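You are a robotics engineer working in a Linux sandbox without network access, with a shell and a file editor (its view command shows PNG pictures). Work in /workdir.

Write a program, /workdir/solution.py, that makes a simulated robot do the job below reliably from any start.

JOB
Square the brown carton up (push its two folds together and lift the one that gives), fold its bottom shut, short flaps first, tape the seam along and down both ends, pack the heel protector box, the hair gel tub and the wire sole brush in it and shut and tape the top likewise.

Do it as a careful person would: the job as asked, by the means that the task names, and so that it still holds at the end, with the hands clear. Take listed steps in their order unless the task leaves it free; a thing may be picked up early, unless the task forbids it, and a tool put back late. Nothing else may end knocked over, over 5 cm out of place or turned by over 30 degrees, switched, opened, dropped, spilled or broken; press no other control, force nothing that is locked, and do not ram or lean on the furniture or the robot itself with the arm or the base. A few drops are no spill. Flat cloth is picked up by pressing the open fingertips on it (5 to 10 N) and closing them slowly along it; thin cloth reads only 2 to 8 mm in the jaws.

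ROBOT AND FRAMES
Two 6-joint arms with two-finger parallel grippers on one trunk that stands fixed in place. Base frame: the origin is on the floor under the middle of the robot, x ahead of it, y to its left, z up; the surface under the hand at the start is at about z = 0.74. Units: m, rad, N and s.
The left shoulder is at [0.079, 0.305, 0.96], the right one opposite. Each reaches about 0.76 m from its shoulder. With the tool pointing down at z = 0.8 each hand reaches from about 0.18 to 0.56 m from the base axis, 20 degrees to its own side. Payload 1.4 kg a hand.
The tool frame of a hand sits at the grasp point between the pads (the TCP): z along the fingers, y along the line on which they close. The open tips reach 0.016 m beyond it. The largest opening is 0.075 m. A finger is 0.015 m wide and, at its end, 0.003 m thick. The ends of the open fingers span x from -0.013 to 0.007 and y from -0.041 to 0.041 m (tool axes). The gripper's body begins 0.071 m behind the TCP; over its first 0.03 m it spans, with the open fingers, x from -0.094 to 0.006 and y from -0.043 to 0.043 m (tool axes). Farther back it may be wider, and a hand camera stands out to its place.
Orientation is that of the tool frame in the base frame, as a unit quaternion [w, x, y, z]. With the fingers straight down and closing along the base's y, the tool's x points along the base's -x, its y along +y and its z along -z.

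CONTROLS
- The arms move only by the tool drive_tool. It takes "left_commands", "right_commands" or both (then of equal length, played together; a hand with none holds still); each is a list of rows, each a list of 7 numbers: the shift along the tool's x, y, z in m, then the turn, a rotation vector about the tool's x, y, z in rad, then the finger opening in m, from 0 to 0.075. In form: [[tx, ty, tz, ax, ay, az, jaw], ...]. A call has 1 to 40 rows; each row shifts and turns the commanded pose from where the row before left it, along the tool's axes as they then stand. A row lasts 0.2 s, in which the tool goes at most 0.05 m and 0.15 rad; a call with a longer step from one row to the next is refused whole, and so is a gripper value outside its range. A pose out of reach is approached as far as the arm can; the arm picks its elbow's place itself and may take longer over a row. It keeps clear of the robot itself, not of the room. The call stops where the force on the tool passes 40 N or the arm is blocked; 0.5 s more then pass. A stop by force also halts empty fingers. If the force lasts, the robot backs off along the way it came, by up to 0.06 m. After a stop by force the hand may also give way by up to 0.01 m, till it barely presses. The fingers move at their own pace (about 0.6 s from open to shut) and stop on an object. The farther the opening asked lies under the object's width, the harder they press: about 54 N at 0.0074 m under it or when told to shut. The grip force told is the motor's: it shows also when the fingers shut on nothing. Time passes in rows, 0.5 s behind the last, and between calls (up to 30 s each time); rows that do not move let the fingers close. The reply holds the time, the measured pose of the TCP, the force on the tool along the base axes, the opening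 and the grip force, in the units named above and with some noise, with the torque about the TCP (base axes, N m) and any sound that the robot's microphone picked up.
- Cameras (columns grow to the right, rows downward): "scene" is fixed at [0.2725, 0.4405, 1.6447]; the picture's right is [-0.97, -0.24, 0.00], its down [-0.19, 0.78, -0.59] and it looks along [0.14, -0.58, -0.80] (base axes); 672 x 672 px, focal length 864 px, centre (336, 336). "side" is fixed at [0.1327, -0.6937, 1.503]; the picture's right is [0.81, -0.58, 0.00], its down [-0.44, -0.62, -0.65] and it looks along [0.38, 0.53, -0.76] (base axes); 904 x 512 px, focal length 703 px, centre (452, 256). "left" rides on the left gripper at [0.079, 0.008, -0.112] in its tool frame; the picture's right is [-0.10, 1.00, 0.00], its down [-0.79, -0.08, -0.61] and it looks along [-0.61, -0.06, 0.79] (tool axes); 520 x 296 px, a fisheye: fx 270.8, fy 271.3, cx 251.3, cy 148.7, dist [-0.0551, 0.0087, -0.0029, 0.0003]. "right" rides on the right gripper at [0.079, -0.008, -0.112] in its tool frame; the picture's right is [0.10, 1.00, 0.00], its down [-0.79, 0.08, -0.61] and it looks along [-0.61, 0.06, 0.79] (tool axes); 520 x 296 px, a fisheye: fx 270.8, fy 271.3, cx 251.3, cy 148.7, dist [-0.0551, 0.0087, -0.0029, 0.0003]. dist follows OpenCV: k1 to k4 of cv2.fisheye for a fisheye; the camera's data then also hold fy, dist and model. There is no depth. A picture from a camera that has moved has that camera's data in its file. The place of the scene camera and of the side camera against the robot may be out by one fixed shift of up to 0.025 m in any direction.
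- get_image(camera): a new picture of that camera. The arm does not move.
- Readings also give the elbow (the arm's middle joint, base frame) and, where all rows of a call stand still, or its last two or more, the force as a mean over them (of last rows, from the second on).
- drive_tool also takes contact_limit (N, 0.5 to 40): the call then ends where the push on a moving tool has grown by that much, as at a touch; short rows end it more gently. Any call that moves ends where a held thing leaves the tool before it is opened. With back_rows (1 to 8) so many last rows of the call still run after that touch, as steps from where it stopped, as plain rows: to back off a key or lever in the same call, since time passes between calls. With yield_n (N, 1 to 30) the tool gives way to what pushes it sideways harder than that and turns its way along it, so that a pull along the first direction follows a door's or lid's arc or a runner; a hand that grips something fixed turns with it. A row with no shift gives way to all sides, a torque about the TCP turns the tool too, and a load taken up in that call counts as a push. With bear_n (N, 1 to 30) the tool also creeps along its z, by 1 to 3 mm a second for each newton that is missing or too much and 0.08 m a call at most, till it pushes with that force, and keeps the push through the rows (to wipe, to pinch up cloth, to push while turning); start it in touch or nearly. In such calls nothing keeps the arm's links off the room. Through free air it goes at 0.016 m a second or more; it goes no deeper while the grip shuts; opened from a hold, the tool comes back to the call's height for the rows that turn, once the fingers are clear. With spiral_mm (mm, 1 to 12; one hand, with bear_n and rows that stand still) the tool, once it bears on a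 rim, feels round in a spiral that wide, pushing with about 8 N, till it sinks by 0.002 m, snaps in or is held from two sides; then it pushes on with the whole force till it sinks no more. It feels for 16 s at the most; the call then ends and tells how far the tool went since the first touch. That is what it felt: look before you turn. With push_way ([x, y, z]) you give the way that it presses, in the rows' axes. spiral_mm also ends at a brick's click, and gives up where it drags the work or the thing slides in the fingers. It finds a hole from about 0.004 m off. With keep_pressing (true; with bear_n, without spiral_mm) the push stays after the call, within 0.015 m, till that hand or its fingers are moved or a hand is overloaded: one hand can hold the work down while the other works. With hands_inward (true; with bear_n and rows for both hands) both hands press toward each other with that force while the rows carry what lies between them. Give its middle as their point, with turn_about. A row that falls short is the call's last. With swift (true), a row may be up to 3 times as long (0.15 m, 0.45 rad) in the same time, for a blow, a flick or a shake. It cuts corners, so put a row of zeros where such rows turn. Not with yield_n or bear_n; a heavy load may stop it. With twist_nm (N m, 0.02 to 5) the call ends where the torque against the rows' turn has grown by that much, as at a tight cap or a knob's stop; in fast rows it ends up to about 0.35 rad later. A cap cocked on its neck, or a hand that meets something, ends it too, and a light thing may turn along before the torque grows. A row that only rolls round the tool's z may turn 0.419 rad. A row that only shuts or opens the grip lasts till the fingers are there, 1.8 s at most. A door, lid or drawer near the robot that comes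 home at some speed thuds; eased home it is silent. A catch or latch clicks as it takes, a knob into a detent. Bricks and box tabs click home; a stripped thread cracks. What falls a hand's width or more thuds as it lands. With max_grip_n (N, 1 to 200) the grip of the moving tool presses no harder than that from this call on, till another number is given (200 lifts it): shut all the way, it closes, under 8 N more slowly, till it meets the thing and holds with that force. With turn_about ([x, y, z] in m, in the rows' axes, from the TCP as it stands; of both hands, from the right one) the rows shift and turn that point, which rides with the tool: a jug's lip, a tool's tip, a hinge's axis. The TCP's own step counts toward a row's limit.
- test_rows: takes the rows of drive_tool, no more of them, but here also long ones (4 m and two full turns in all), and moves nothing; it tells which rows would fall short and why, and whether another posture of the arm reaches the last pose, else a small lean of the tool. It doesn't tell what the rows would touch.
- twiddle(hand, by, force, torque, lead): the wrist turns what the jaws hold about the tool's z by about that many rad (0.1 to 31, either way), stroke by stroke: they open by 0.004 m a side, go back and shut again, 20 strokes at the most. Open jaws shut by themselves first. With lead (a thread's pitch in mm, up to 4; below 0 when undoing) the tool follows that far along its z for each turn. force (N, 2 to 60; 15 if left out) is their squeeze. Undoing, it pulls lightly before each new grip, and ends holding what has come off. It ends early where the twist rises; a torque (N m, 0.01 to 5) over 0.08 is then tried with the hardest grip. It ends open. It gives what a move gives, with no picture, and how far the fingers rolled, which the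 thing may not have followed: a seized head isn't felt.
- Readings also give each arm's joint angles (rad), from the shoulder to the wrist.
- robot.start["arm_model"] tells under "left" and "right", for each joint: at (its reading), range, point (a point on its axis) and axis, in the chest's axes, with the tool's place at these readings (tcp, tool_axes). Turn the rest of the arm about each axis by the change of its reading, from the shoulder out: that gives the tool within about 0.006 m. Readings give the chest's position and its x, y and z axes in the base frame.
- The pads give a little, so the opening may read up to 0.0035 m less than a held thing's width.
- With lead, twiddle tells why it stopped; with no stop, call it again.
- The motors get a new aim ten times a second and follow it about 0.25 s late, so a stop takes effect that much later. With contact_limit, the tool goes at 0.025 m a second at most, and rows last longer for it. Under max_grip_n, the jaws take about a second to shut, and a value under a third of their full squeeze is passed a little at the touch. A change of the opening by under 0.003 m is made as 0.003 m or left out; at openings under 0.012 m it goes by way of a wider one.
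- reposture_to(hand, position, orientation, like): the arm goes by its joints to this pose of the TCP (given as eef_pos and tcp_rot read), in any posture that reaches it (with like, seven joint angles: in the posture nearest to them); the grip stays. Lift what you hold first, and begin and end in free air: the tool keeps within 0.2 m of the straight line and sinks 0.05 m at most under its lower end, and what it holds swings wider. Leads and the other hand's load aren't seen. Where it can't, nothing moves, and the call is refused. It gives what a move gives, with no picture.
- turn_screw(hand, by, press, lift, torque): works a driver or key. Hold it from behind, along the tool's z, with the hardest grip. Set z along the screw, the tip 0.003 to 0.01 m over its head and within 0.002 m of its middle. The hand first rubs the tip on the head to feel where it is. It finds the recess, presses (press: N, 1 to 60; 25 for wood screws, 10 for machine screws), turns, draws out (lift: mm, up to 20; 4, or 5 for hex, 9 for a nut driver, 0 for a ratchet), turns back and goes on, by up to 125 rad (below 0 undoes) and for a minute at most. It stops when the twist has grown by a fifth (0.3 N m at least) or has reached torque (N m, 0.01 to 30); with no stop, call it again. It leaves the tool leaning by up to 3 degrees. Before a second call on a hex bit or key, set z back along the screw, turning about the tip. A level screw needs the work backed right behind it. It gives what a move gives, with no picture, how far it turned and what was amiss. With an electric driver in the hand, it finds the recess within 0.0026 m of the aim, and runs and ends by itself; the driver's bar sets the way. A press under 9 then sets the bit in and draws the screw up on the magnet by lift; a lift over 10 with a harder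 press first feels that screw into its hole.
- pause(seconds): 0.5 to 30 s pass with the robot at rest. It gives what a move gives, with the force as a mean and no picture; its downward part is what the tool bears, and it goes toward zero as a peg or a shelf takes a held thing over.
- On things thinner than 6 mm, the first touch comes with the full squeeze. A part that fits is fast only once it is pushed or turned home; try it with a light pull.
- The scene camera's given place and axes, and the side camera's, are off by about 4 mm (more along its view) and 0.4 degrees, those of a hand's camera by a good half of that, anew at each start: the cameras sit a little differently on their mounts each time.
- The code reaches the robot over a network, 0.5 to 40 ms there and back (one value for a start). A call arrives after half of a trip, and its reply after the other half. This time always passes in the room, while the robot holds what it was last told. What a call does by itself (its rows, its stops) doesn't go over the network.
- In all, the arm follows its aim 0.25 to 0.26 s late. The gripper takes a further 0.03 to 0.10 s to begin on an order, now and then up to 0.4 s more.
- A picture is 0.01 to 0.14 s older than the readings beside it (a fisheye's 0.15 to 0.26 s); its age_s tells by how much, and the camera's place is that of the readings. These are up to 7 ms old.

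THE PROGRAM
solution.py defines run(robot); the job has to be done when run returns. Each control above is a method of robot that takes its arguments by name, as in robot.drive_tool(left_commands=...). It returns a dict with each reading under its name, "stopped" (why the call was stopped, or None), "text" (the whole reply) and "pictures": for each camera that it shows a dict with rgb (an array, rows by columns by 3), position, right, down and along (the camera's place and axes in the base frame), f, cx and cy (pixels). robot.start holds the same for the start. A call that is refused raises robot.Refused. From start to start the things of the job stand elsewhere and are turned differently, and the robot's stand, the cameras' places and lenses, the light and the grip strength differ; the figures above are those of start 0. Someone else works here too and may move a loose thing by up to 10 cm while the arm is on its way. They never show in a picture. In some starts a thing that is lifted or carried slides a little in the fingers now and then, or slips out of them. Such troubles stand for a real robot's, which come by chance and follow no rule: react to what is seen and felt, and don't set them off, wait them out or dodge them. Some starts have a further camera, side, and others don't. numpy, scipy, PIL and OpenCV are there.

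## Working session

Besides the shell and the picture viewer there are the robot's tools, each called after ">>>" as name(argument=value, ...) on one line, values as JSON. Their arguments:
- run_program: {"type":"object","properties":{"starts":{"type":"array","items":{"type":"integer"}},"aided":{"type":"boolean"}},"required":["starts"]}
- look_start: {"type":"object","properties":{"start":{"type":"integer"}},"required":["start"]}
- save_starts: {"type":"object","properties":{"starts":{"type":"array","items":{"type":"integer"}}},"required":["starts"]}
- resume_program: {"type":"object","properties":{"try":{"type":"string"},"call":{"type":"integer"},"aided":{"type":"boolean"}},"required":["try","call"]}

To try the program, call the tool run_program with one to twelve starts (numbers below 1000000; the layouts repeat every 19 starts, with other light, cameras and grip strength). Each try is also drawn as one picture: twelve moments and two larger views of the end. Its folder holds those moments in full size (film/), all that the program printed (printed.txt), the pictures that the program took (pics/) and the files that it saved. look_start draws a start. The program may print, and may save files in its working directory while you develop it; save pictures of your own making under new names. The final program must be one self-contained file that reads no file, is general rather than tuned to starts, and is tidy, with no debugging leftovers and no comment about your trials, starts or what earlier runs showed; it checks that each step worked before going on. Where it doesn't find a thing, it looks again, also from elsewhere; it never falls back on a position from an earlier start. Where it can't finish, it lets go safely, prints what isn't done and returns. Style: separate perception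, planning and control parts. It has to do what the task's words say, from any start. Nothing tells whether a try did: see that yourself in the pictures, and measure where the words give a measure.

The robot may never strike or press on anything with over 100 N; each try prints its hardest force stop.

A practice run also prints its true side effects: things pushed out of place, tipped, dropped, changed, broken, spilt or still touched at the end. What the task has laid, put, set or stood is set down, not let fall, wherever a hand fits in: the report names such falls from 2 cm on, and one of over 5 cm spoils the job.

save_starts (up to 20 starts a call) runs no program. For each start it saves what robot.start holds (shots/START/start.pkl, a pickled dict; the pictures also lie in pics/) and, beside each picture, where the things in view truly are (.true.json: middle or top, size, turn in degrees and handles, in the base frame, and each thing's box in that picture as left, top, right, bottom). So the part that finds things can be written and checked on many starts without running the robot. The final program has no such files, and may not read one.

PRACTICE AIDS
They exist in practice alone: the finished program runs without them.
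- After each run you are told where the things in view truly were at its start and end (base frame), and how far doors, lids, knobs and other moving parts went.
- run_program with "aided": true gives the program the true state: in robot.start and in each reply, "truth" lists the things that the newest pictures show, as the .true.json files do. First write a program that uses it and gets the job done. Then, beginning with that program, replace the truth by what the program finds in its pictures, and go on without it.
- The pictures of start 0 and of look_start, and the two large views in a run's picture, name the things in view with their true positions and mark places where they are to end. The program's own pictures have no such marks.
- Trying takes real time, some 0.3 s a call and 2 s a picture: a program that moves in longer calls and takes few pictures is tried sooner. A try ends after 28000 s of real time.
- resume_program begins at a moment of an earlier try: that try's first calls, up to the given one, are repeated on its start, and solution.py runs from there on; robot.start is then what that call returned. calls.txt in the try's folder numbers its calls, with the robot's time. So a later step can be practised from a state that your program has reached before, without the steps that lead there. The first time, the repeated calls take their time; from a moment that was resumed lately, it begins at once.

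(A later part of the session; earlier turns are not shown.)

```bash
cd /workdir && cat src/b2_sight.py src/b3_belief.py
```

```text
class Scenery:
    """Painted blocks and drums, ready to have rays cast at them."""

    CORNERS = np.array([(x, y, z) for x in (-1, 1) for y in (-1, 1) for z in (-1, 1)], float)
    EDGES = CORNERS[[(i, i + k) for k in (1, 2, 4) for i in range(8) if not i & k]]

    def __init__(self, blocks):
        self.frames = np.array([b.frame for b in blocks])
        self.halves = np.array([b.half for b in blocks])
        self.drums = np.array([b.drum for b in blocks])
        self.paints = np.array([b.paint for b in blocks])
        self.back = inverse(self.frames)[:, :3] / self.halves[:, :, None]

    def cast(self, origin, rays):
        """For each ray: how far it goes, the block that it meets (or -1), and the axis of the face that it enters by."""
        o = self.back @ np.append(origin, 1)
        d = (rays @ self.back[:, :, :3].reshape(-1, 3).T).reshape(len(rays), len(o), 3) + 1e-9
        near, far = -o / d - 1 / np.abs(d), -o / d + 1 / np.abs(d)
        od, dd = o[self.drums, :2], d[:, self.drums, :2]
        square = (dd * dd).sum(-1)
        middle = -(od * dd).sum(-1) / square
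        spread = middle * middle - ((od * od).sum(-1) - 1) / square
        spread = np.where(spread > 0, np.sqrt(np.abs(spread)), -1)
        near[:, self.drums, :2], far[:, self.drums, :2] = (middle - spread)[..., None], (middle + spread)[..., None]
        enter = np.maximum(np.maximum(near[..., 0], near[..., 1]), near[..., 2])
        leave = np.minimum(np.minimum(far[..., 0], far[..., 1]), far[..., 2])
        enter = np.where((enter < leave) & (enter > 0), enter, 9.0)
        rows, which = np.arange(len(rays)), enter.argmin(1)
        return enter[rows, which], np.where(enter[rows, which] < 9, which, -1), near[rows, which].argmax(1)

    def faces(self, origin, rays):
        """For each ray: the paint (or -1), the normal and the point of the face that it meets. Cut edges of card are plain."""
        depth, which, axis = self.cast(origin, rays)
        points = origin + rays * depth[:, None]
        hit = (self.back[which] @ np.column_stack([points, np.ones(len(rays))])[:, :, None])[..., 0]
        normal = hit * np.where((self.drums[which] & (axis < 2))[:, None], (1, 1, 0), np.eye(3)[axis])
        normal = (self.frames[which, :3, :3] @ unit(normal + 1e-9)[:, :, None])[..., 0]
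        cut = np.where(np.eye(3)[axis] > 0, 1, self.halves[which]).min(1) < 0.0045
        return np.where(which < 0, -1, np.where(cut, PLAIN, self.paints[which])), normal, points

    def edges(self, view, spacing):
        """Points so many pixels apart along all edges: their blocks, their places in these, and the ways they run."""
        ends, owners = [], []
        for i, drum in enumerate(self.drums):
            lines = self.EDGES
            if drum:
                eye = self.back[i] @ np.append(view.place, 1)
                side = math.atan2(eye[1], eye[0]) + math.acos(min(1.0, 1 / math.hypot(*eye[:2]))) * vec(1, -1)
                ring = np.arange(25) * math.pi / 12
                rims = [np.column_stack([1.005 * np.cos(ring), 1.005 * np.sin(ring), np.full(25, z)]) for z in (-1, 1)]
                lines = np.concatenate([np.stack([rim[:-1], rim[1:]], 1) for rim in rims]
                                       + [[[(math.cos(a), math.sin(a), z) for z in (-1, 1)] for a in side]])
            ends.append(lines * self.halves[i])
            owners.append(np.full(len(lines), i))
        ends, owners = np.concatenate(ends), np.concatenate(owners)
        pixels = view.project(apply(self.frames[owners], ends))
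        length = np.minimum(np.linalg.norm(pixels[:, 1] - pixels[:, 0], axis=1), 500)
        counts = np.floor(length / spacing + (np.arange(len(length)) * 0.618) % 1).astype(int)
        line = np.repeat(np.arange(len(counts)), counts)
        share = (np.arange(len(line)) - (np.cumsum(counts) - counts)[line] + 0.5) / counts[line]
        ways = ends[line, 1] - ends[line, 0]
        return owners[line], ends[line, 0] + share[:, None] * ways, unit(ways)


# For each paint: its hue, and the saturations between which it comes to be that paint.
PAINTS = np.array([(0, -9, -8), (-55, 0.08, 0.2), (-59, 0.25, 0.5), (0, 0.3, 0.55), (18, 0.08, 0.22), (130, 0.2, 0.42),
                   (-58, 0.12, 0.28), (-10, 0.15, 0.4), (0, -9, -8)]) * (DEG, 1, 1)


def likeness(rgb, paint):
    """From 0 to 1: how well colours go with a paint."""
    logs = np.log(rgb + 8.0)
    a, b = logs[..., 0] - logs[..., 1] - 0.03, logs[..., 2] - logs[..., 1] + 0.02
    hue, low, high = np.moveaxis(PAINTS[paint], -1, 0)
    along, across = a * np.cos(hue) + b * np.sin(hue), b * np.cos(hue) - a * np.sin(hue)
    like = np.clip((along - low) / (high - low), 0, 1) * np.exp(-0.5 * (across / (0.06 + 0.17 * np.abs(along))) ** 2)
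    return np.where(paint == PLAIN, 0.7, np.where(paint == SLATE, np.exp(-0.5 * (a * a + b * b) / 0.15 ** 2), like))


class Trace:
    """Points on the edges that a view should show, each with the edges that its picture does show nearby.

    These lie at offsets (pixels) across the expected edge, and their weights tell how well they go with the paints.
    """

    SPACING, KEPT = 6, 4

    def __init__(self, view, scenery, reach):
        owners, local, ways = scenery.edges(view, self.SPACING)
        points = apply(scenery.frames[owners], local[:, None])[:, 0]
        ways = (scenery.frames[owners, :3, :3] @ ways[:, :, None])[..., 0]
        keep = view.shows(points)
        owners, points, ways = owners[keep], points[keep], ways[keep]
        keep = scenery.cast(view.place, unit(points - view.place))[0] > np.linalg.norm(points - view.place, axis=1) - 0.0015
        owners, points, ways = owners[keep], points[keep], ways[keep]
        pixels = view.project(points)
        slopes = np.stack([view.project(points + 1e-4 * axis) - pixels for axis in np.eye(3)], -1) / 1e-4
        along = unit((slopes @ ways[:, :, None])[..., 0] + 1e-9)
        across = along[:, ::-1] * (1, -1)
        (paint_a, normal_a, a), (paint_b, normal_b, b) = (scenery.faces(view.place, view.rays(pixels + 1.1 * s * across)) for s in (-1, 1))
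        stepped = ((normal_a * normal_b).sum(1) < 0.93) | (np.abs(((a - b) * normal_a).sum(1)) > 0.002)
        keep = (paint_a != paint_b) | (paint_a >= 0) & stepped
        self.owners, self.points, self.pixels, self.across = owners[keep], points[keep], pixels[keep], across[keep]
        self.slopes = (across[keep, None] @ slopes[keep])[:, 0]  # pixels across the edge for each metre that a point moves
        self.offsets, self.weights = self._search(view, along[keep], paint_a[keep, None], paint_b[keep, None], reach)

    def _search(self, view, along, paint_a, paint_b, reach):
        if not len(along):
            return np.zeros((2, 0, self.KEPT))
        steps = np.arange(-reach - 3, reach + 4)
        line = self.pixels[:, None] + steps[:, None] * self.across[:, None]
        colours = sum(view.colours(line + k * along[:, None]) for k in (-1.5, 0, 1.5)) / 3
        change = np.linalg.norm(colours[:, 2:] - colours[:, :-2], axis=-1)
        before, here, after = change[:, 1:-3], change[:, 2:-2], change[:, 3:-1]
        a, b = (colours[:, :-6] + colours[:, 1:-5]) / 2, (colours[:, 6:] + colours[:, 5:-1]) / 2
        contrast = (here / (colours[:, 3:-3].mean(-1) + 30)) ** 2
        weights = contrast / (contrast + 0.09 ** 2) * ((here >= before) & (here > after)) * view.clear(line[:, 3:-3])
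        for colour, paint, other in ((a, paint_a, paint_b), (b, paint_b, paint_a)):
            like = likeness(colour, np.where(paint >= 0, paint, np.maximum(other, 0)))
            weights *= np.where(paint >= 0, 0.05 + 0.95 * like, np.where(np.isin(other, (PLAIN, SLATE)), 1, 1 - 0.7 * like))
        darker = np.sign(b.sum(-1) - a.sum(-1)) * ((paint_a == SLATE) * 1 - (paint_b == SLATE))
        weights *= np.where((darker < 0) & (np.minimum(paint_a, paint_b) < 0), 0.1, 1)
        offsets = steps[3:-3] + np.clip(0.5 * (after - before) / np.maximum(2 * here - before - after, 1e-6), -0.5, 0.5)
        best = np.argsort(-weights * np.exp(-0.3 * (offsets / reach) ** 2), 1)[:, :self.KEPT]
        return np.take_along_axis(offsets, best, 1), np.take_along_axis(weights, best, 1)


class Flaws:
    """How far an arm and its camera truly are from what its motors read.

    The numbers are the offsets of the six joints, the error of the fingertips in a middling posture, the tilt of the
    whole arm, how much two wrist joints sag for each N m, and a shift and a turn of the camera on the hand.
    """

    EXPECTED = np.concatenate([vec(-0.4, 0.3, 0, 0, 0, 0) * DEG, (0, 0, 0), (0, -0.015), (0.009, 0.017), np.zeros(6)])
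    SPREAD = np.concatenate([vec(0.5, 0.7, 0.6, 3.5, 2.5, 2.8) * DEG, [0.003] * 3, (0.006, 0.01), (0.003, 0.005), [0.002] * 3, [0.005] * 3])

    def __init__(self, nominal, numbers=EXPECTED, middling=None):
        if middling is None:
            q = nominal.joints(pose((0.4, nominal.base[1], 0.85), hand()))
            middling = q, nominal.forward(q)[:3, 3], nominal.burden(q)
        self.nominal, self.numbers, self.middling = nominal, numbers, middling
        offsets, error, tilt, sag, camera = np.split(numbers, (6, 9, 11, 13))
        self.sag, self.camera = vec(0, 0.001, 0.0005, *sag, 0), nudged(np.eye(4), camera)
        q, place, burden = middling
        stand = pose(R=rot((*tilt, 0)))
        self.kin = nominal.mended(shifted(stand, place + error - (stand @ nominal.forward(q + offsets + self.sag * burden))[:3, 3]), offsets)

    def nudged(self, change):
        return Flaws(self.nominal, self.numbers + change, self.middling)

    def true(self, T, q, burden):
        """Where a frame on the hand truly is, if it is read at T in a stance: the joints' angles and their burden."""
        return self.kin.forward(q + self.sag * burden) @ inverse(self.nominal.forward(q)) @ T


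class Belief:
    """The best guess at each camera and each thing, by name, and one covariance for all of their numbers."""

    def __init__(self):
        self.guesses, self.spans, self.covariance = {}, {}, np.zeros((0, 0))

    def without(self, name):
        other = Belief()
        for key, guess in self.guesses.items():
            if key != name:
                other.guesses[key] = guess
                first = sum(map(len, other.spans.values()))
                other.spans[key] = first + np.arange(len(self.spans[key]))
        kept = np.concatenate([self.spans[key] for key in other.spans] + [np.zeros(0, int)])
        other.covariance = self.covariance[np.ix_(kept, kept)]
        return other

    def with_(self, name, guess, spread):
        """The belief with a fresh guess, whose numbers may be off by about so much."""
        other = self.without(name)
        other.guesses[name], other.spans[name] = guess, len(other.covariance) + np.arange(len(spread))
        other.covariance = linalg.block_diag(other.covariance, np.diag(np.square(spread)))
        return other

    def loosened(self, name, spread):
        other = self.without(None)
        other.covariance[other.spans[name], other.spans[name]] += np.square(spread)
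        return other

    def nudged(self, change):
        other = copy.copy(self)
        other.guesses = {name: guess.nudged(change[self.spans[name]]) for name, guess in self.guesses.items()}
        return other

    def pinned(self, name, number, change, doubt):
        """The belief once it is known, but for a doubt, by how much one number has to change."""
        column = self.covariance[:, self.spans[name][number]]
        gain = column / (column[self.spans[name][number]] + doubt ** 2)
        other = self.nudged(gain * change)
        other.covariance = self.covariance - np.outer(gain, column)
        return other

    def spread(self, name):
        return np.sqrt(np.diag(self.covariance)[self.spans[name]])

    def things(self):
        return {name: guess for name, guess in self.guesses.items() if name not in CAMERAS}


SIDES = ("left", "right")
CAMERAS = ("scene", "side", *SIDES)


def camera_pose(guess, view):
    return guess.frame if view.stance is None else guess.true(view.told, *view.stance) @ guess.camera


def frames_of(thing):
    return np.array([block.frame for block in thing.blocks()])


def twists(frames, guess, count):
    """For each of the frames of a guess, six rows: how it shifts and turns about the origin with each of its numbers."""
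    moves = np.stack([frames(guess.nudged(1e-5 * step)) for step in np.eye(count)], -3) @ inverse(frames(guess))[..., None, :, :]
    return np.swapaxes(moves[..., (0, 1, 2, 2, 0, 1), (3, 3, 3, 1, 2, 0)], -1, -2) / 1e-5


class Fit:
    """A belief, changed so that the edges of its things fall on the edges in some views.

    Each view gets six more numbers for the play of its camera. The change to start from may be given.
    """

    PLAY = vec(*[0.0003] * 3, *[0.0005] * 3), vec(*[0.0012] * 3, *[0.0035] * 3)  # of a fixed camera and of one on a hand

    def __init__(self, prior, views, reaches=(24, 10, 5), change=None):
        self.prior, self.views, count = prior, views, len(prior.covariance)
        plays = [np.diag(self.PLAY[view.stance is not None] ** 2) for view in views]
        root = np.linalg.cholesky(linalg.block_diag(prior.covariance, *plays) + 1e-14 * np.eye(count + 6 * len(views)))
        self.change, self.owners, self.names = np.zeros(len(root)) if change is None else change, [], []
        surprise, information, self.found = self.change, np.eye(len(root)), np.zeros(0)
        for reach in reaches if prior.things() else ():
            slopes, offsets, weights = self._trace(reach)
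            surprise, information, self.found = self._solve(slopes @ root, offsets, weights, np.linalg.solve(root, self.change), reach)
            self.change = root @ surprise
        self.belief = self.place_cameras()
        self.belief.covariance = root[:count] @ np.linalg.solve(information, root[:count].T)
        self.score = (self.found - 0.25).sum() - 0.5 * surprise @ surprise

    def place_cameras(self):
        belief = self.prior.nudged(self.change)
        for view, play in zip(self.views, self.change[len(belief.covariance):].reshape(-1, 6)):
            view.pose = nudged(camera_pose(belief.guesses[view.name], view), play)
        return belief

    def _trace(self, reach):
        """All edge points: their pixels for each number, and the offsets and weights of the edges near them."""
        belief = self.place_cameras()
        blocks, self.names, moves = [], [], []
        for name, thing in belief.things().items():
            own = thing.blocks()
            blocks += own
            self.names += [name] * len(own)
            moves.append(np.zeros((len(own), 6, len(self.change))))
            moves[-1][..., belief.spans[name]] = twists(frames_of, thing, len(belief.spans[name]))
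        scenery, moves, slopes = Scenery(blocks), np.concatenate(moves), []
        self.traces = [Trace(view, scenery, reach) for view in self.views]
        for i, (view, trace) in enumerate(zip(self.views, self.traces)):
            span, camera = belief.spans[view.name], np.zeros(moves.shape[1:])
            camera[:, span] = twists(lambda guess: camera_pose(guess, view), belief.guesses[view.name], len(span))
            camera[:, len(belief.covariance) + 6 * i + np.arange(6)] = twists(lambda thing: thing.frame, Thing([], view.pose), 6)
            slopes.append((np.hstack([trace.slopes, np.cross(trace.points, trace.slopes)])[:, None] @ (moves - camera)[trace.owners])[:, 0])
        self.owners = np.concatenate([trace.owners for trace in self.traces])
        return np.vstack(slopes), np.vstack([t.offsets for t in self.traces]), np.vstack([t.weights for t in self.traces])

    @staticmethod
    def _solve(slopes, offsets, weights, surprise, reach):
        """Draw each point to the edges near it, first to all within its doubt and at last only to the nearest."""
        offsets = offsets + (slopes @ surprise)[:, None]
        doubt = np.minimum((slopes * slopes).sum(1), (0.6 * reach) ** 2)
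        for _ in range(round(2.5 * math.log2(reach))):
            near = weights * np.exp(-0.5 * (offsets - (slopes @ surprise)[:, None]) ** 2 / (0.64 + doubt[:, None]))
            total = near.sum(1) + 1e-12
            pulls = slopes.T * (total / (total + 0.08) / (4 + 0.5 * doubt))
            information = pulls @ slopes + np.eye(len(surprise))
            surprise = np.linalg.solve(information, pulls @ ((near * offsets).sum(1) / total))
            doubt = doubt / 2
        found = (weights * np.exp(-0.5 * (offsets - (slopes @ surprise)[:, None]) ** 2 / 1.44)).sum(1)
        return surprise, information, np.minimum(found, 1)

    def support(self, name, blocks=slice(None)):
        """How well the pictures show a thing's edges (0 to 1), and at how many points they should."""
        found = self.found[np.isin(self.owners, np.flatnonzero(np.array(self.names) == name)[blocks])]
        return found.sum() / max(len(found), 1), len(found)


CELL = 0.004
GROUND = np.stack(np.meshgrid(np.arange(0.08, 0.84, CELL), np.arange(-0.9, 0.64, CELL), indexing="ij"), -1)


def likely_places(thing, views, others, count, near=None):
    """The thing moved to the places on its level where its paints are seen best, apart from those of the other blocks."""
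    scenery = Scenery(thing.blocks())
    corners = apply(scenery.frames, Scenery.CORNERS * scenery.halves[:, None]).reshape(-1, 3)
    middle = vec(*thing.frame[:2, 3], (corners[:, 2].min() + corners[:, 2].max()) / 2)
    steps = CELL * np.arange(-1, 1.001, 1 / math.ceil(np.linalg.norm((corners - middle)[:, :2], axis=1).max() / CELL + 6))
    steps *= (len(steps) - 1) / 2
    plan = np.stack(np.meshgrid(steps, steps, [-8.0], indexing="ij"), -1).reshape(-1, 3)
    scenery.back *= (scenery.halves / (scenery.halves + CELL / 2))[:, :, None]
    which = scenery.cast(middle + 8 * Z, unit(plan))[1].reshape(len(steps), -1)
    body = ndimage.binary_fill_holes(which >= 0)
    paints = np.where(body, scenery.paints[np.maximum(which, 0)], -1)
    ring = ndimage.binary_dilation(body, iterations=5) & ~ndimage.binary_dilation(body)
    patterns = {paint: np.float32((paints == paint) / body.sum() - 0.7 * (paints == paint).sum() / body.sum() * ring / ring.sum())
                for paint in np.unique(paints[paints > PLAIN])}

    region = np.ones(GROUND.shape[:2], bool) if near is None else np.linalg.norm(GROUND - near[0], axis=-1) < near[1] + steps[-1]
    points = np.column_stack([GROUND[region], np.full(region.sum(), middle[2])])
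    evidence, seen = dict.fromkeys(patterns, 0.0), 0.3
    for view in views:
        shown = view.shows(points)
        if others:
            sight = points[shown] - view.place
            shown[shown] = Scenery(others).cast(view.place, unit(sight))[0] > np.linalg.norm(sight, axis=1) + 0.004
        pixels, visible = np.zeros(GROUND.shape), np.zeros(region.shape)
        pixels[region], visible[region] = view.project(points), shown
        colours, seen = view.colours(pixels), seen + visible
        for paint in patterns:
            like = likeness(colours, paint)
            if paint == SLATE and (like * visible).max() > 0.5:
                bright = colours.sum(-1)
                like = like * np.clip(4 - 4 * bright / np.median(bright[like * visible > 0.5]), 0, 1)
            evidence[paint] += visible * (like - 0.35)

    yaws, centre = np.arange(0, 360, 8), ((len(steps) - 1) / 2,) * 2
    scores = np.array([sum(cv2.filter2D(np.float32(evidence[paint] / seen), -1, cv2.warpAffine(
        pattern, cv2.getRotationMatrix2D(centre, float(yaw), 1), pattern.shape), borderType=cv2.BORDER_CONSTANT)
        for paint, pattern in patterns.items()) for yaw in yaws])
    if near is not None:
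        scores[:, np.linalg.norm(GROUND - near[0], axis=-1) > near[1]] = -1
    places = []
    while len(places) < count and scores.max() > 0.08:
        k, i, j = np.unravel_index(scores.argmax(), scores.shape)
        places.append(thing.moved(shifted(turn_about(middle, Z * yaws[k] * DEG) @ thing.frame, (*(GROUND[i, j] - middle[:2]), 0))))
        places[-1].rating = scores.max()
        scores[np.abs(wrap((yaws - yaws[k]) * DEG)) < 0.6, max(i - 8, 0):i + 9, max(j - 8, 0):j + 9] = -1
    return places
```

```bash
cd /workdir && sed -n 1,290p src/b9_plans.py
```

```text
# =============================================================================
# Planning: how to hold the hand
# =============================================================================

def spread_turns():
    """Tool axes spread evenly over all ways in which the fingers point down or level."""
    out = []
    for slant in np.arange(0, 100, 9) * DEG:
        for heading in np.linspace(0, 2 * math.pi, max(1, round(36 * math.sin(slant))), endpoint=False):
            lean = rot(vec(math.sin(heading), -math.cos(heading), 0) * slant)
            out += [lean @ hand(roll) for roll in np.arange(-180, 180, 15) * DEG]
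    return np.array(out)


TURNS = spread_turns()
TIP = vec(-0.003, 0, 0.016)  # the middle of the ends of the fingers
CAMERA = vec(0.079, 0, -0.112)
OPEN, SHUT, PINCH_JAW = 0.075, 0.0, 0.05
ALL = object()


def turns_about(y, slants=np.arange(-90, 91, 5) * DEG):
    """Tool axes for fingers that close along a level line, either way round."""
    return np.concatenate([rot(np.outer(slants, y)) @ axes(-Z, y * sign) for sign in (1, -1)])


def touching(point, normal, turns, jaw=0.0):
    """Tool poses whose fingertips just touch a face over one of its points."""
    proud = np.abs(normal @ turns)[..., :2] @ vec(0.007, jaw / 2 + 0.003)
    return pose(point + proud[..., None] * normal - turns @ TIP, turns)


class Stage:
    """One moment of a move: the poses to choose from, the push to exert and what stands round the arm."""

    def __init__(self, poses, space, push=np.zeros(3)):
        self.poses, self.space, self.push = poses, space, push


def choose(arm, stages, jaw, cost=0.0, least=0.0):
    """The pick among the stages' poses that leaves most reach and room, as a path; None where there is none."""
    margin = np.min([arm.kin.margin(s.poses) for s in stages], 0)
    able = np.flatnonzero((margin > 0.05) & np.isfinite(cost))
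    if not len(able):
        return None
    margin = np.min([arm.margin(s.poses[able], s.push) for s in stages], 0)
    score = np.where(margin > 0.05, 3 * np.minimum(margin, 0.3), -np.inf) - np.broadcast_to(cost, len(stages[0].poses))[able]
    order = np.argsort(-score)[:2000]
    able, score, held = able[order], score[order], arm.held(jaw)
    room = np.min([s.space.room(arm.body, held, *arm.give(s.poses[able], s.push)) for s in stages], 0)
    score = np.where(room >= least, score + 75 * np.minimum(room, 0.02), -np.inf)
    best = int(score.argmax())
    arm.note = (round(float(margin[order][best]), 2), round(float(room[best]), 4), round(float(room.max()), 4))
    return [(s.poses[able[best]], s.push) for s in stages] if np.isfinite(score[best]) else None


def around(blocks, carton=None, touched=(), claim=None, floors=()):
    """The blocks, the trunk and the carton as obstacles; fingertips may touch the table, the floors and the panels named."""
    panels = carton.panels() if carton else {}
    touched = panels if touched is ALL else touched
    return Obstacles([*blocks, *TRUNK, *(b for k, b in panels.items() if k not in touched)], claim,
                     [TABLE_TOP, *floors, *(panels[k] for k in touched)])


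def clearance(carton, blocks):
    """How far the carton's panels stay from the blocks."""
    grid = np.array([(x, 0, z) for x in (-1, -0.5, 0, 0.5, 1) for z in (-1, 0, 1)])
    points = np.vstack([apply(panel.frame, grid * panel.half) for panel in carton.panels().values()])
    return Obstacles(blocks).distances(np.column_stack([points, np.zeros(len(points))])).min() if blocks else np.inf


def passes(carton, frames, blocks):
    """Whether the carton keeps clear of the blocks on its way through the frames."""
    return min(clearance(carton.moved(T), blocks) for T in frames) >= min(0.008, clearance(carton, blocks) - 0.001)


def each(choices, turns):
    """Every one of the choices with every one of the turns, as two arrays of equal length."""
    choices = np.asarray(choices, float)
    return np.repeat(choices, len(turns), 0), np.tile(turns, (len(choices), 1, 1))


def facing(target, heading, slant, distance):
    """The tool pose from which the hand's camera sees a point, clear of the fingers, at a slant from straight down."""
    turn = hand(heading, slant - 21 * DEG)
    sight = hand(heading, slant)[:, 2]
    return pose(target - sight * distance - turn @ CAMERA, turn)


def plan_withdrawal(arm, space):
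    """A short path that draws the hand back along its fingers, or as nearly so as reach and room allow."""
    back = -arm.pose[:3, 2]
    ways = unit(back + vec(0 * Z, Z / 2, Z, 3 * Z, Z + X, Z - X, Z + Y, Z - Y, 0.9 * Z - back))
    return choose(arm, [Stage(shifted(arm.pose, ways * far), space) for far in (0.03, 0.06)], arm.jaw, 1 - ways @ back, -1)


def plan_lookout(arm, target, blocks, claim):
    """A pose for a close look at a point from above, and from farther off if it is in the middle of a tall thing."""
    ahead = math.atan2(*(target - arm.kin.base)[1::-1])
    aside, slant, distance = (a.ravel() for a in np.meshgrid(np.arange(-45, 46, 15) * DEG, np.arange(10, 51, 8) * DEG, (0.33, 0.37, 0.42, 0.47)))
    poses = np.array([facing(target, *choice) for choice in zip(ahead + aside, slant, distance)])
    cost = 0.6 * np.abs(aside) + np.abs(slant - 22 * DEG) + 3 * np.abs(distance - 0.33 - (target[2] - TABLE))
    return choose(arm, [Stage(poses, around(blocks, claim=claim))], OPEN, cost, 0.025)


# =============================================================================
# Planning: squaring the carton and moving it
# =============================================================================

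SQUEEZES = np.array([(2, 8), (3, 16), (5, 20), (9, 20), (14, 20), (20, 18), (28, 16), (38, 14), (50, 11), (65, 9), (80, 8),
                     (92, 6), (102, 3)]) * (DEG, 1)  # opening of the sleeve, and the push between its folds
SQUARING_PLACE = vec(0.435, -0.195, -99 * DEG)  # x, y and yaw
OVERBEND = np.array([105, 115, 125, 135, 141]) * DEG


def amiss(frame, goal):
    """How far a frame is from a goal, turn included."""
    far, turn = gap(frame, goal)
    return far + 0.2 * turn


def slides_toward(sheet, goal):
    """Places for the flat carton that are nearer to a goal, the best first."""
    turn = gap(sheet.frame, goal.frame)[1]
    frames = [shifted(blend(sheet.frame, goal.frame, share), (x, y, 0)) for share in np.array([1, 0.7, 0.45]) * min(1, 1 / max(turn, 1e-6))
              for x in (0, -0.025, 0.025) for y in (0, -0.025, 0.025, -0.06)]
    return [sheet.moved(T) for T in sorted(frames, key=lambda T: amiss(T, goal.frame))
            if amiss(T, goal.frame) < 0.75 * amiss(sheet.frame, goal.frame)]


def plan_slide(left, right, sheet, goal, blocks):
    """Paths for two fingertips that press on the flat carton and drag it to another place.

    The fingers stand nearly upright on it, for their outer edges do not grip.
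    """
    spots = np.array([(x, 0.007, z) for x in (-0.13, -0.065, 0, 0.065, 0.13) for z in (-0.085, 0, 0.085)])
    places = [sheet.moved(blend(sheet.frame, goal.frame, s)) for s in np.linspace(0, 1, 5)]
    if not passes(sheet, [place.frame for place in places], blocks):
        return None
    paths, pivot = {}, None
    for arm, outward in ((left, Y), (right, -Y)):
        spot, turns = each(spots, TURNS[(TURNS[:, 2, 2] < -0.75) & (np.abs(TURNS[:, 2, 1]) < 0.18)])
        cost = 3 + 3 * turns[:, 2, 2] + 2 * np.abs(turns[:, 2, 1]) - 4 * (spot @ (sheet.frame[:3, :3] + goal.frame[:3, :3]).T) @ outward
        if pivot is not None:
            cost = np.where(np.linalg.norm(spot - pivot, axis=1) > 0.16, cost, np.inf)
        claims = [left.claim([stage], SHUT) for stage in paths[left]] if paths else [None] * 9
        moments = [(places[0], 0.035, 0), (places[0], 0, 0), *((c, 0, 8) for c in places), (goal, 0, 0), (goal, 0.035, 0)]
        paths[arm] = choose(arm, [Stage(touching(apply(c.frame, spot) + Z * h, Z, turns), around(blocks, c, ALL, claim), -Z * push)
                                  for (c, h, push), claim in zip(moments, claims)], SHUT, cost, 0.004)
        if paths[arm] is None:
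            return None
        pivot = apply(inverse(sheet.frame), apply(paths[arm][1][0], TIP))
    return paths


def plan_squeeze(left, right, sheet, blocks, gauge, least=0.0):
    """Paths that push the folds together: the left fingertip stays on the table and the right one lifts its fold.

    A fold gives only if it is pushed at the height of its crease. Both hands lean outward with one finger on the table,
    so that the edge of the other finger is at that height; gauge is the opening of the right hand for this. The right
    one goes on alone till the sleeve is bent so far over that it springs back to square, and then lets it come up.
    """
    u = sheet.frame[:3, 0]
    v = np.cross(Z, u)
    near_fold = vec(*sheet.foot[:2], TABLE + Carton.CARD) - u * Carton.LENGTH / 2
    yaws, signs = np.tile(np.arange(-24, 25, 4) * DEG, 2), np.repeat([1, -1], 13)

    def wall(opening):
        return u * math.cos(opening) + Z * math.sin(opening)

    def diagonal(opening):
        return u * Carton.LENGTH + wall(opening) * Carton.WIDTH

    def stage(edge, slant, jaw, opening, push):
        turns = rot(np.outer(yaws, Z)) @ rot(v * slant) @ axes(-Z, np.outer(signs, u))
        to_edge = TIP - np.sign(slant) * np.outer(signs, Y) * (jaw / 2 + 0.003)
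        back = np.sign(slant) * np.outer(0.007 * np.abs(np.sin(yaws)), u)
        sleeve = Carton.lying(*sheet.foot, math.pi / 2 - opening)
        return Stage(pose(edge + back - (turns @ to_edge[..., None])[..., 0], turns), around(blocks, sleeve, ALL), push)

    def far_stage(opening, push, offset=0.0):
        slant = np.interp(opening, (50 * DEG, 135 * DEG), (35 * DEG, 12 * DEG))
        return stage(near_fold + diagonal(opening) + offset, slant, gauge, opening, push)

    first, lean = SQUEEZES[0, 0] if sheet.flat else math.pi / 2 - sheet.skew, 33 * DEG
    squeezes = np.column_stack([np.maximum(SQUEEZES[:, 0], first), np.where(SQUEEZES[:, 0] < first, 4, SQUEEZES[:, 1])])
    stages = [stage(near_fold + Z * h - u * 0.016, -lean, SHUT, first, -Z * push) for h, push in ((0.04, 0), (0, 3))]
    stages += [stage(near_fold, -lean, SHUT, min(a, 85 * DEG), unit(diagonal(a)) @ u * u * push - Z * 3) for a, push in squeezes]
    near = choose(left, stages, SHUT, np.abs(yaws), least)
    stages = [far_stage(first, -Z * push * sheet.flat, Z * h + u * 0.016) for h, push in ((0.04, 0), (0, 3))]
    stages += [far_stage(a, -unit(diagonal(a)) * push - Z * 3 * (a == SQUEEZES[0, 0])) for a, push in squeezes]
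    stages += [far_stage(a, -wall(a) * 6 + np.cross(wall(a), v) * 4.5) for a in OVERBEND]
    stages += [far_stage(a * DEG, -wall(a * DEG) * push, Z * h) for a, push, h in ((120, 3, 0), (100, 1, 0.003), (85, 0, 0.01))]
    far = choose(right, stages, gauge, np.abs(yaws), least)
    return None if near is None or far is None else {left: near, right: far}


def squaring_place(left, right, sheet, blocks):
    """The flat carton at the place nearest to the best one where the hands have room to square it."""
    best = Carton.lying(*SQUARING_PLACE, sheet.skew)
    places = [Carton.lying(*(SQUARING_PLACE + vec(x, y, yaw * DEG)), sheet.skew)
              for x in (0, -0.015, 0.015, 0.03) for y in (0, 0.015, -0.015, 0.03, -0.03, -0.045) for yaw in (0, -6, 6)]
    places.sort(key=lambda place: amiss(place.frame, best.frame))
    return next((place for least in (0.01, 0.004) for place in places
                 if clearance(place, blocks) > 1.5 * least and plan_squeeze(left, right, place, blocks, 0.005, least)), best)


def pinches(offsets):
    """Ways to pinch a flap over its free edge, in the flap's frame, and how far along the edge each of them is."""
    slants = np.arange(-75, 76, 5) * DEG
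    inward = np.outer(np.sin(slants), X) - np.outer(np.cos(slants), Z)
    along, turns = each(offsets, np.concatenate([axes(inward, Y), axes(inward, -Y)]))
    return along, pose(np.outer(along, X) + vec(0, Carton.CARD / 2, 0.048), turns)


def at_flap(carton, side, poses, blocks, claim, push=0.0):
    """A stage at which the fingers hold a flap, or are about to."""
    solid = [panel for key, panel in carton.panels().items() if key != (side, 1)]
    return Stage(poses, around(blocks + solid, claim=claim), -Z * push)


def closing_in(carton, side, pinch, bend):
    """Tool poses on the way to a pinch that bends a flap: back from its edge, astride of that, and where the fingers shut."""
    bent = carton.flap(side, 1, carton.flaps[1][side] + bend)
    astride = bent @ pose(Y * 0.052 * math.sin(bend)) @ pinch
    return astride @ pose(-Z * 0.05), astride, bent @ pinch


def plan_carry(arm, carton, goal, blocks, claim):
    """A path for a hand that pinches a long flap at the +z end, lifts the carton, turns it and sets it down.

    The hand cannot be held level near the table, so it comes to the flap of a lying carton at a slant and bends it up.
    """
    lying = not carton.upright
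    places = [blend(carton.frame, goal, s) for s in np.linspace(0.2 * lying, 1, 7)]
    places = [shifted(T, Z * max(0.025 - carton.moved(T).height, (TABLE + 0.15 - T[2, 3]) * lying)) for T in places]
    places.append(shifted(goal, -Z * 0.003))
    if not passes(carton, places, blocks):
        return None
    along, pinch = pinches(np.arange(-0.06, 0.061, 0.02))
    for side in (FAR,) if lying else (FAR, NEAR):
        stages = [at_flap(carton, side, poses, blocks, claim) for poses in closing_in(carton, side, pinch, -18 * DEG * lying)]
        for there, back in [(carton.moved(T), 0) for T in places] + [(carton.moved(places[-1]), 0.05)]:
            stages.append(at_flap(there, side, there.flap(side, 1) @ pinch @ pose(-Z * back), blocks, claim))
        path = choose(arm, stages, PINCH_JAW, 6 * np.abs(along) + 0.5 * np.abs(pinch[:, 0, 2]), 0.002)
        if path:
            return path
    return None


def pushed(carton, side, aside, distance):
    """The standing carton after a push on a wall, so far from the wall's middle along its x."""
    wall = carton.wall(side)
    swing = -aside / 0.0078
    turn = swing * distance / (1 + abs(swing * aside))
    pivot = carton.frame[:3, 3] + wall[:3, 0] / swing
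    return carton.moved(turn_about(pivot, Z * turn) @ carton.frame)


def pushes_toward(carton, x, y, yaw):
    """The pushes that bring the standing carton nearer to a place, the best first."""
    goal = carton.standing(x, y, yaw).frame
    pushes = [(side, share * carton.span(side), distance) for side in (LEFT, NEAR, RIGHT)
              for share in (-0.37, -0.15, 0.15, 0.37) for distance in np.arange(0.015, 0.11, 0.015)]
    rated = sorted((amiss(pushed(carton, *push).frame, goal), push) for push in pushes)
    return [push for left_over, push in rated if left_over < amiss(carton.frame, goal)]


def plan_nudge(arm, carton, side, aside, distance, blocks, claim):
    """A path for a fingertip that gives such a push."""
    states = [pushed(carton, side, aside, d) for d in np.linspace(0, distance, 5)]
    if not passes(carton, [state.frame for state in states], blocks):
        return None
    moments = [(states[0], 0.025), (states[0], 0.012), *((state, 0) for state in states), (states[-1], 0.025)]
    stages = [Stage(touching(apply(state.wall(side), (aside, Carton.CARD + off, -0.01)), state.wall(side)[:3, 1], TURNS),
                    around(blocks, state, [(side, 0)], claim)) for state, off in moments]
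    return choose(arm, stages, SHUT, 1 + TURNS[:, :, 2] @ states[2].wall(side)[:3, 1], 0.004)


def plan_clasp(left, right, carton, goal, blocks):
    """Paths for two hands that clasp the standing carton by its end walls and lay it on its far side.

    Only the pads grip the card, so each hand is open across a near corner, with the end of its outer pad on the wall.
    The carton is turned only part way in the air, and then rolled on over its edge.
    """
    edge = vec(0, Carton.WIDTH / 2 + Carton.CARD, -Carton.HINGE[1] - Carton.FLAP)
    landing = [shifted(goal @ turn_about(edge, X * a * DEG), -Z * 0.004) for a in (28, 19, 10, 0)]
    turning = [blend(carton.frame, landing[0], s) for s in np.linspace(0, 1, 6)]
```

```bash
cd /workdir && sed -n 290,560p src/b9_plans.py
```

```text
    turning = [blend(carton.frame, landing[0], s) for s in np.linspace(0, 1, 6)]
    places = [carton.frame, *(shifted(T, Z * (TABLE + 0.018 - apply(T, edge)[2])) for T in turning), *landing]
    if not passes(carton, places, blocks):
        return None
    moments = [(places[0], 0.018, 0), (places[0], 0, 0), *((T, 0, 9) for T in places), (places[-1], 0, 0), (goal, 0.018, 0)]
    spin, sign, first, last, cant = (a.reshape(-1, 1) for a in np.meshgrid(
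        np.arange(0, 360, 10) * DEG, (1, -1), *[np.array([28, 40, 52]) * DEG] * 2, np.arange(-16, 17, 8) * DEG))
    pad = TIP - sign * Y * OPEN / 2 - np.sign(cant) * X * 0.007
    paths = {}
    for arm, side, out in ((left, LEFT, -X), (right, RIGHT, X)):
        stages = []
        for i, (T, off, push) in enumerate(moments):
            slant = sign * (last + (first - last) * np.interp(i, (3, 8), (1, 0)))
            turns = moments[min(i, 9)][0][:3, :3] @ rot(spin * out) @ axes(-out, Z) @ rot(slant * X) @ rot(cant * Y)
            spot = apply(T, out * (Carton.LENGTH / 2 + Carton.CARD + off) + vec(0, -0.037, 0.008))
            stages.append(Stage(pose(spot - (turns @ pad[..., None])[..., 0], turns),
                                around(blocks, carton.moved(T), [(side, 0)]), -T[:3, :3] @ out * push))
        paths[arm] = choose(arm, stages, OPEN, (np.abs(cant) + 0.3 * np.abs(first - last))[:, 0], 0.004)
        if paths[arm] is None:
            return None
    return paths


# =============================================================================
# Planning: shutting the flaps
# =============================================================================

SHORTS_IN = {LEFT: 90 * DEG, RIGHT: 90 * DEG}
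BRACING = 42 * DEG  # from this angle on a short flap keeps the sleeve square
CREASE_JAW = 0.064


def plan_roll(arm, carton, side, blocks):
    """A path for fingers that pinch a long flap at its left end, turn it in about its hinge and let it come back.

    They point nearly along the hinge, or the broad side of the hand would meet the opposite flap.
    """
    along = np.sign(carton.flap(side, 1)[:3, 0] @ carton.frame[:3, 0])
    slants = np.arange(65, 111, 2.5) * DEG
    inward = np.outer(np.sin(slants), X * along) - np.outer(np.cos(slants), Z)
    pinch = pose((-along * 0.083, Carton.CARD / 2, 0.044), np.concatenate([axes(inward, Y), axes(inward, -Y)]))
    back = pinch @ pose(-Z * 0.05)
    first = carton.flaps[1][side]
    moments = [(first, back, 0), (first, pinch, 0), (min(first, 0), pinch, 5)]
    moments += [(a, pinch, 7) for a in np.linspace(0, 82 * DEG, 6)[1:]]
    moments += [(66 * DEG, pinch, 4), (42 * DEG, pinch, 0), (42 * DEG, back, 0)]
    stages = []
    for angle, grip, push in moments:
        state = carton.folded({**SHORTS_IN, side: angle})
        solid = [panel for key, panel in state.panels().items() if key not in ((side, 1), (side, 0), (LEFT, 1), (LEFT, 0))]
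        stages.append(Stage(state.flap(side, 1) @ grip, around(blocks + solid), -Z * push))
    return choose(arm, stages, 0.01, 2 * np.tile(np.abs(slants - 85 * DEG), 2), 0.004)


def plan_brace(left, right, carton, goal, blocks):
    """Paths for two hands that pinch the short flaps, bring the standing sleeve to a place and shear it square.

    The right one then turns its flap part way in, where it keeps the sleeve square, and later lets it come back. It
    slants far to the near side, to leave room for the other one.
    """
    loose = not carton.shut(-1)
    halfway, sheared, square = (Carton(T, skew * loose + carton.skew * (not loose), carton.flaps) for T, skew in (
        (shifted(blend(carton.frame, goal, 0.5), Z * 0.003), carton.skew / 2), (shifted(goal, Z * 0.002), -7 * DEG), (goal, 0)))
    if not passes(carton, [halfway.frame, goal], blocks):
        return None

    def stages(side, pinch, bend, then, claims):
        angle = carton.flaps[1][side] + bend
        moments = [(halfway, angle, 0, 0), (sheared, angle, 0, 0), (square, angle, 0, 2), *((square, *moment) for moment in then)]
        moments = [(carton, poses, 0) for poses in closing_in(carton, side, pinch, bend)] + [
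            (state, state.flap(side, 1, angle) @ shifted(pinch, Z * back), push) for state, angle, back, push in moments]
        return [at_flap(state, side, poses, blocks, claim, push) for (state, poses, push), claim in zip(moments, claims)]

    first = carton.flaps[1][RIGHT]
    then = [(a, 0, 2) for a in np.linspace(first, max(first, BRACING), 4)[1:]] + [(15 * DEG, *rest) for rest in ((0, 4), (0, 0), (0.05, 0))]
    choices = stages(RIGHT, pinches([0.025 * np.sign(carton.flap(RIGHT, 1)[:3, 0] @ carton.frame[:3, 1])])[1], 0, then, [None] * 12)
    brace = choose(right, choices, 0.02, 10 * np.abs(choices[5].poses[:, :3, 2] @ goal[:3, 1] - 0.8))
    if brace is None:
        return None
    claims, (along, pinch) = [right.claim([stage], 0.004) for stage in brace[:9] + brace[8:9]], pinches((-0.02, 0, 0.02))
    for angle in (-24 * DEG, -32 * DEG):
        then = [(angle, 0, 2)] * 3 + [(angle, 0.04, 0)]
        hold = choose(left, stages(LEFT, pinch, angle - carton.flaps[1][LEFT], then, claims), PINCH_JAW, 5 * np.abs(along) + np.abs(pinch[:, 0, 2]))
        if hold:
            return {left: hold, right: brace}
    return None


def plan_crease(arm, carton, side, blocks, early, late):
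    """A path for open fingers that fold a short flap in and then pinch it against its wall, so that it stays down.

    One finger leads the flap and the other ends up outside the wall. The claims of the other arm are given for the time
    till the flap is level and for the time after.
    """
    wall, f = carton.wall(side), carton.frame[:3, 1]
    out = wall[:3, 1]
    turns = np.array([rot(out * pitch) @ rot(np.cross(Z, out) * lean) @ axes(-Z, out * sign) for sign in (1, -1)
                      for pitch in np.arange(-50, 51, 5) * DEG for lean in np.arange(5, 26, 5) * DEG])
    aside, turns = each(np.arange(-0.02, 0.031, 0.01), turns)
    inward = -turns[:, :, 1] * np.sign(turns[:, :, 1] @ out)[:, None]

    def stage(angle, point, finger, claim):
        state = carton.folded({side: angle})
        poses = pose(point + np.outer(aside, f) - inward * finger - turns @ TIP, turns)
        return Stage(poses, around(blocks, state, [(side, 1)], claim))

    angles = np.linspace(min(carton.flaps[1][side], 90 * DEG), 90 * DEG, 6)
    stages = [stage(a, apply(carton.flap(side, 1, a), (0, Carton.CARD + off, 0.05)), CREASE_JAW / 2 + 0.004, early)
              for a, off in zip([angles[0], *angles], [0.016] + [0] * 6)]
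    for angle, depth in ((110, 0.025), (130, 0.046), (130, -0.08)):
        stages.append(stage(angle * DEG, apply(wall, (0, -0.011, Carton.HINGE[0] - depth)), 0.0, late))
    stages.insert(0, Stage(shifted(stages[0].poses, Z * 0.03 + out * 0.01), stages[0].space))
    return choose(arm, stages, CREASE_JAW, 10 * np.abs(aside) + 2 * np.abs(inward[:, 2] - 0.25))


def plan_tuck(arm, carton, blocks, early, late):
    """A path for a fingertip that folds the right flap in and keeps it down while the near flap is turned over it.

    The claims of the other arm are given for the time before and the time after the short flap is down.
    """
    aside, turns = each((0.015, 0.025), TURNS[TURNS[:, 2, 2] < -0.6])

    def stage(angle, off, near, claim):
        state = carton.folded({RIGHT: angle, NEAR: near})
        flap = state.flap(RIGHT, 1)
        share = np.clip(angle / (80 * DEG), 0, 1)
        point = apply(flap, (0, Carton.CARD + off, 0.047)) + np.outer(share * aside, carton.frame[:3, 1])
        return Stage(touching(point, flap[:3, 1], turns), around(blocks, state, [(RIGHT, 1)], claim))

    angles = np.linspace(min(carton.flaps[1][RIGHT], 80 * DEG), 102 * DEG, 7)
    stages = [stage(a, off, 0, early) for a, off in zip([angles[0], *angles], [0.018] + [0] * 7)]
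    stages += [stage(angles[-1], 0, near * DEG, late) for near in (45, 80)]
    stages.append(Stage(shifted(stages[-1].poses, Z * 0.08), stages[-1].space))
    stages.insert(0, Stage(shifted(stages[0].poses, Z * 0.03 + carton.frame[:3, 0] * 0.01), stages[0].space))
    facing = -turns[:, :, 2] @ carton.flap(RIGHT, 1, angles[0])[:3, 1]
    return choose(arm, stages, SHUT, np.where(facing > 0.05, 1 + turns[:, 2, 2], np.inf), 0.002)


CLAMPING = [(0.075, OPEN), (0.035, OPEN), (0.025, 0.058), (0.014, 0.038), (0.005, 0.027), (-0.002, 0.027)]  # height, opening


def plan_clamp(arm, carton, blocks):
    """A path for open fingers that come down on both long flaps and draw together as these shut."""
    u, f = carton.frame[:3, 0], carton.frame[:3, 1]
    turns = turns_about(f)
    shut = around(blocks, carton.folded(dict.fromkeys(range(4), 90 * DEG)), ALL)
    seam = apply(carton.frame, (-0.06, 0, Carton.HINGE[1] + Carton.CARD))
    stages = [Stage(touching(seam + Z * height, Z, turns), shut) for height, _ in CLAMPING]
    stages.append(Stage(stages[-1].poses, shut, -Z * 14))
    path = choose(arm, stages, 0.06, 2 * np.abs(turns[:, :, 2] @ u - 0.65))
    return path and path[:-1]


# =============================================================================
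# Planning: taping
# =============================================================================

_END, _TOP = Carton.LENGTH / 2 + Carton.CARD + Gun.RADIUS, Carton.HINGE[1] + Carton.CARD + Gun.RADIUS
# The roller's x and z on the carton, the gun's tilt in degrees, and its push along x and downward.
UP_AND_ON = [(_END + 0.03, 0, 0, 0, 0), (_END, 0, 0, 0, 0), *((_END - 0.005, z, 0, -5, 0) for z in (0, 0.02, 0.04)),
             (_END - 0.005, _TOP - 0.005, 0, -2, 0), (0.095, _TOP + 0.002, 5, 0, 0), (0.07, _TOP, 8, 0, 0),
             (0.06, _TOP, 10, 0, 4), *((x, _TOP, 12, 0, 8) for x in (0.05, 0.03, 0.01))]
ALONG = [(x, _TOP, tilt, 0, 8) for x, tilt in ((-0.015, 22), (-0.04, 33), (-0.06, 44), (-0.08, 55))]
OVER = [(-0.097, _TOP, 58, 0, 5), (-0.115, _TOP - 0.002, 60, 0, 1), (-_END - 0.01, 0.04, 62, 0, 0), (-_END - 0.006, 0.022, 62, 0, 0)]
DOWN = [(-_END, z, 62, 5, 0) for z in (0.022, 0.011, 0)]
CUTTING = [(-_END, 0, tilt, 2, 0) for tilt in (52, 44, 36, 28, 20)]


def plan_taping(carton, hold, moments):
    """The path of the hand for some moments of the taping; hold is the gun's frame in the hand's."""
    u = carton.frame[:3, 0]
    path = []
    for x, z, tilt, along, down in moments:
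        turn = rot(np.cross(u, Z) * tilt * DEG) @ np.column_stack([-Z, u, np.cross(u, Z)])
        path.append((pose(apply(carton.frame, (x, 0, z)) - turn @ Gun.ROLLER, turn) @ inverse(hold), u * along - Z * down))
    return path


def can_tape(arm, carton, hold):
    """Whether the hand reaches all of the way."""
    return min(arm.margin(*stage) for stage in plan_taping(carton, hold, UP_AND_ON + ALONG + OVER + DOWN + CUTTING[:-1])) > 0.03


def plan_steady(arm, carton, blocks, claim):
    """A path for a fingertip that presses the shut carton on the table, beside the tape."""
    spot, turns = each([(x, y, Carton.HINGE[1] + Carton.CARD) for x in (-0.03, 0, 0.03, 0.06) for y in (0, 0.035)], TURNS[::2])
    space = around(blocks, carton, ALL, claim)
    stages = [Stage(touching(apply(carton.frame, spot) + Z * h, Z, turns), space, -Z * push) for h, push in ((0.03, 0), (0, 0), (0, 13))]
    return choose(arm, stages, SHUT, 1.5 * (1 + turns[:, 2, 2]), 0.004)


# =============================================================================
# Planning: taking things and setting them down
# =============================================================================

STOWING_TILT = 12


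def taking(grips, space):
    """The stages in which a thing is taken at one of the tool poses and lifted."""
    return [Stage(T, space) for T in (grips @ pose(-Z * 0.07), grips, shifted(grips, Z * 0.04))]


def plan_transfer(arm, grips, start, goal, space, jaw, cost=0.0):
    """The stages of taking a thing by one of the grips, followed by those of the same grip at the goal."""
    return choose(arm, taking(start @ grips, space) + taking(goal @ grips, space), jaw, cost, 0.002)


def good_grips(point, tilts, leans=(0,)):
    """Grips across a good at a point, with the hand's camera toward its +x and raised by the tilts (degrees)."""
    turns = np.array([rot(X * lean * DEG) @ hand(math.pi) @ rot(Y * tilt * DEG) for tilt in tilts for lean in leans])
    return pose(point - turns @ TIP, turns)


def plan_stow(arm, carton, good):
    """A path that lowers a good to its slot in the carton.

    The hand only just fits between the short flaps: tilted, with its camera over the one that is nearer to the slot.
    """
    yaws, end = np.arange(-8, 9, 2) * DEG, np.sign(good.slot[0])
    floor = Carton.CARD - Carton.HINGE[1] + good.grip[2]
    space = around([], carton, [(side, -1) for side in range(4)])
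    entering = [((0.05 * end, y, floor + height), lean * DEG) for y, height, lean in ((0.004, 0.19, 16), (0.008, 0.135, 10), (0.005, 0.09, 4))]
    moments = entering + [((*good.slot, floor + height), good.lean) for height in (0.045, 0.03, 0.018, 0.008, 0)]
    stages = [Stage(carton.frame @ pose(place, rot(X * lean) @ rot(np.outer(yaws + math.pi * (end < 0), Z)))
                    @ good_grips(np.zeros(3), [STOWING_TILT]), space) for place, lean in moments]
    return choose(arm, stages, good.size[1], 8 * np.abs(yaws), -0.02)


def fetching_grips(good):
    """The grips by which a good can be stowed, and what speaks against each."""
    grips = good_grips(good.grip, STOWING_TILT + np.array([-6, 0, 6]), (-12, -6, 0, 6, 12))
    cost = 5 * np.abs(grips[:, 2, 0] - math.sin(STOWING_TILT * DEG)) + 5 * np.abs(grips[:, 2, 1])
    return (good.alike[:, None] @ grips).reshape(-1, 4, 4), np.tile(cost, len(good.alike))


def plan_fetch(arm, good, frame, space):
    grips, cost = fetching_grips(good)
    return choose(arm, taking(frame @ grips, space), good.jaw, cost, 0.002)


def plan_relay(giver, taker, good, frame, board, blocks, carton):
    """A transfer by which one hand puts a good down within reach of the other."""
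    places = np.array([pose((x, y, TABLE), rot(Z * yaw)) for x in np.arange(0.3, 0.52, 0.03) for y in np.arange(-0.09, 0.2, 0.03)
                       for yaw in np.arange(0, 360, 20) * DEG])
    outline = np.array([(x, y, 0.004, 0) for x in (-0.5, -0.25, 0, 0.25, 0.5) for y in (-0.5, 0.5)]) * (*good.size[:2], 1, 1)
    on_board = (np.abs(placed(inverse(board.frame) @ places, outline)[..., :2]) < board.half[:2] - 0.006).all((1, 2))
    places[on_board, 2, 3] += 2 * board.half[2]
    clear = [Obstacles(these).distances(placed(places, outline)).min((1, 2)) for these in ([*blocks, *carton.panels().values()], [board])]
    places = places[(clear[0] > 0.025) & (on_board | (clear[1] > 0.015))]
    space = around(blocks, carton, floors=[board])
    grips, cost = fetching_grips(good)
    poses = places[:, None] @ grips[cost < 0.01][::max(1, len(good.alike) // 4)]
    margin = np.min([taker.kin.margin(stage.poses) for stage in taking(poses, space)], 0)
    roomy = space.room(taker.body, taker.held(good.jaw), taker.kin.joints(poses)) > 0.002
    margin = np.where(roomy, margin, 0).max(1)
    places, margin = places[margin > 0.2], margin[margin > 0.2]
    grips = (good.alike[::max(1, len(good.alike) // 8), None] @ good_grips(good.grip * Z, range(-40, 41, 10), range(-20, 21, 10))).reshape(-1, 4, 4)
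    grips = grips[np.min([giver.kin.margin(stage.poses) for stage in taking(frame @ grips, space)], 0) > 0.05]
    which, grips = each(range(len(places)), grips)
    which = which.astype(int)
    cost = 2 + 2 * grips[:, 2, 2] + 3 * np.abs(grips[:, 2, 1]) - 3 * np.minimum(margin[which], 0.4)
    return plan_transfer(giver, grips, frame, places[which], space, good.jaw, cost) if len(which) else None
```

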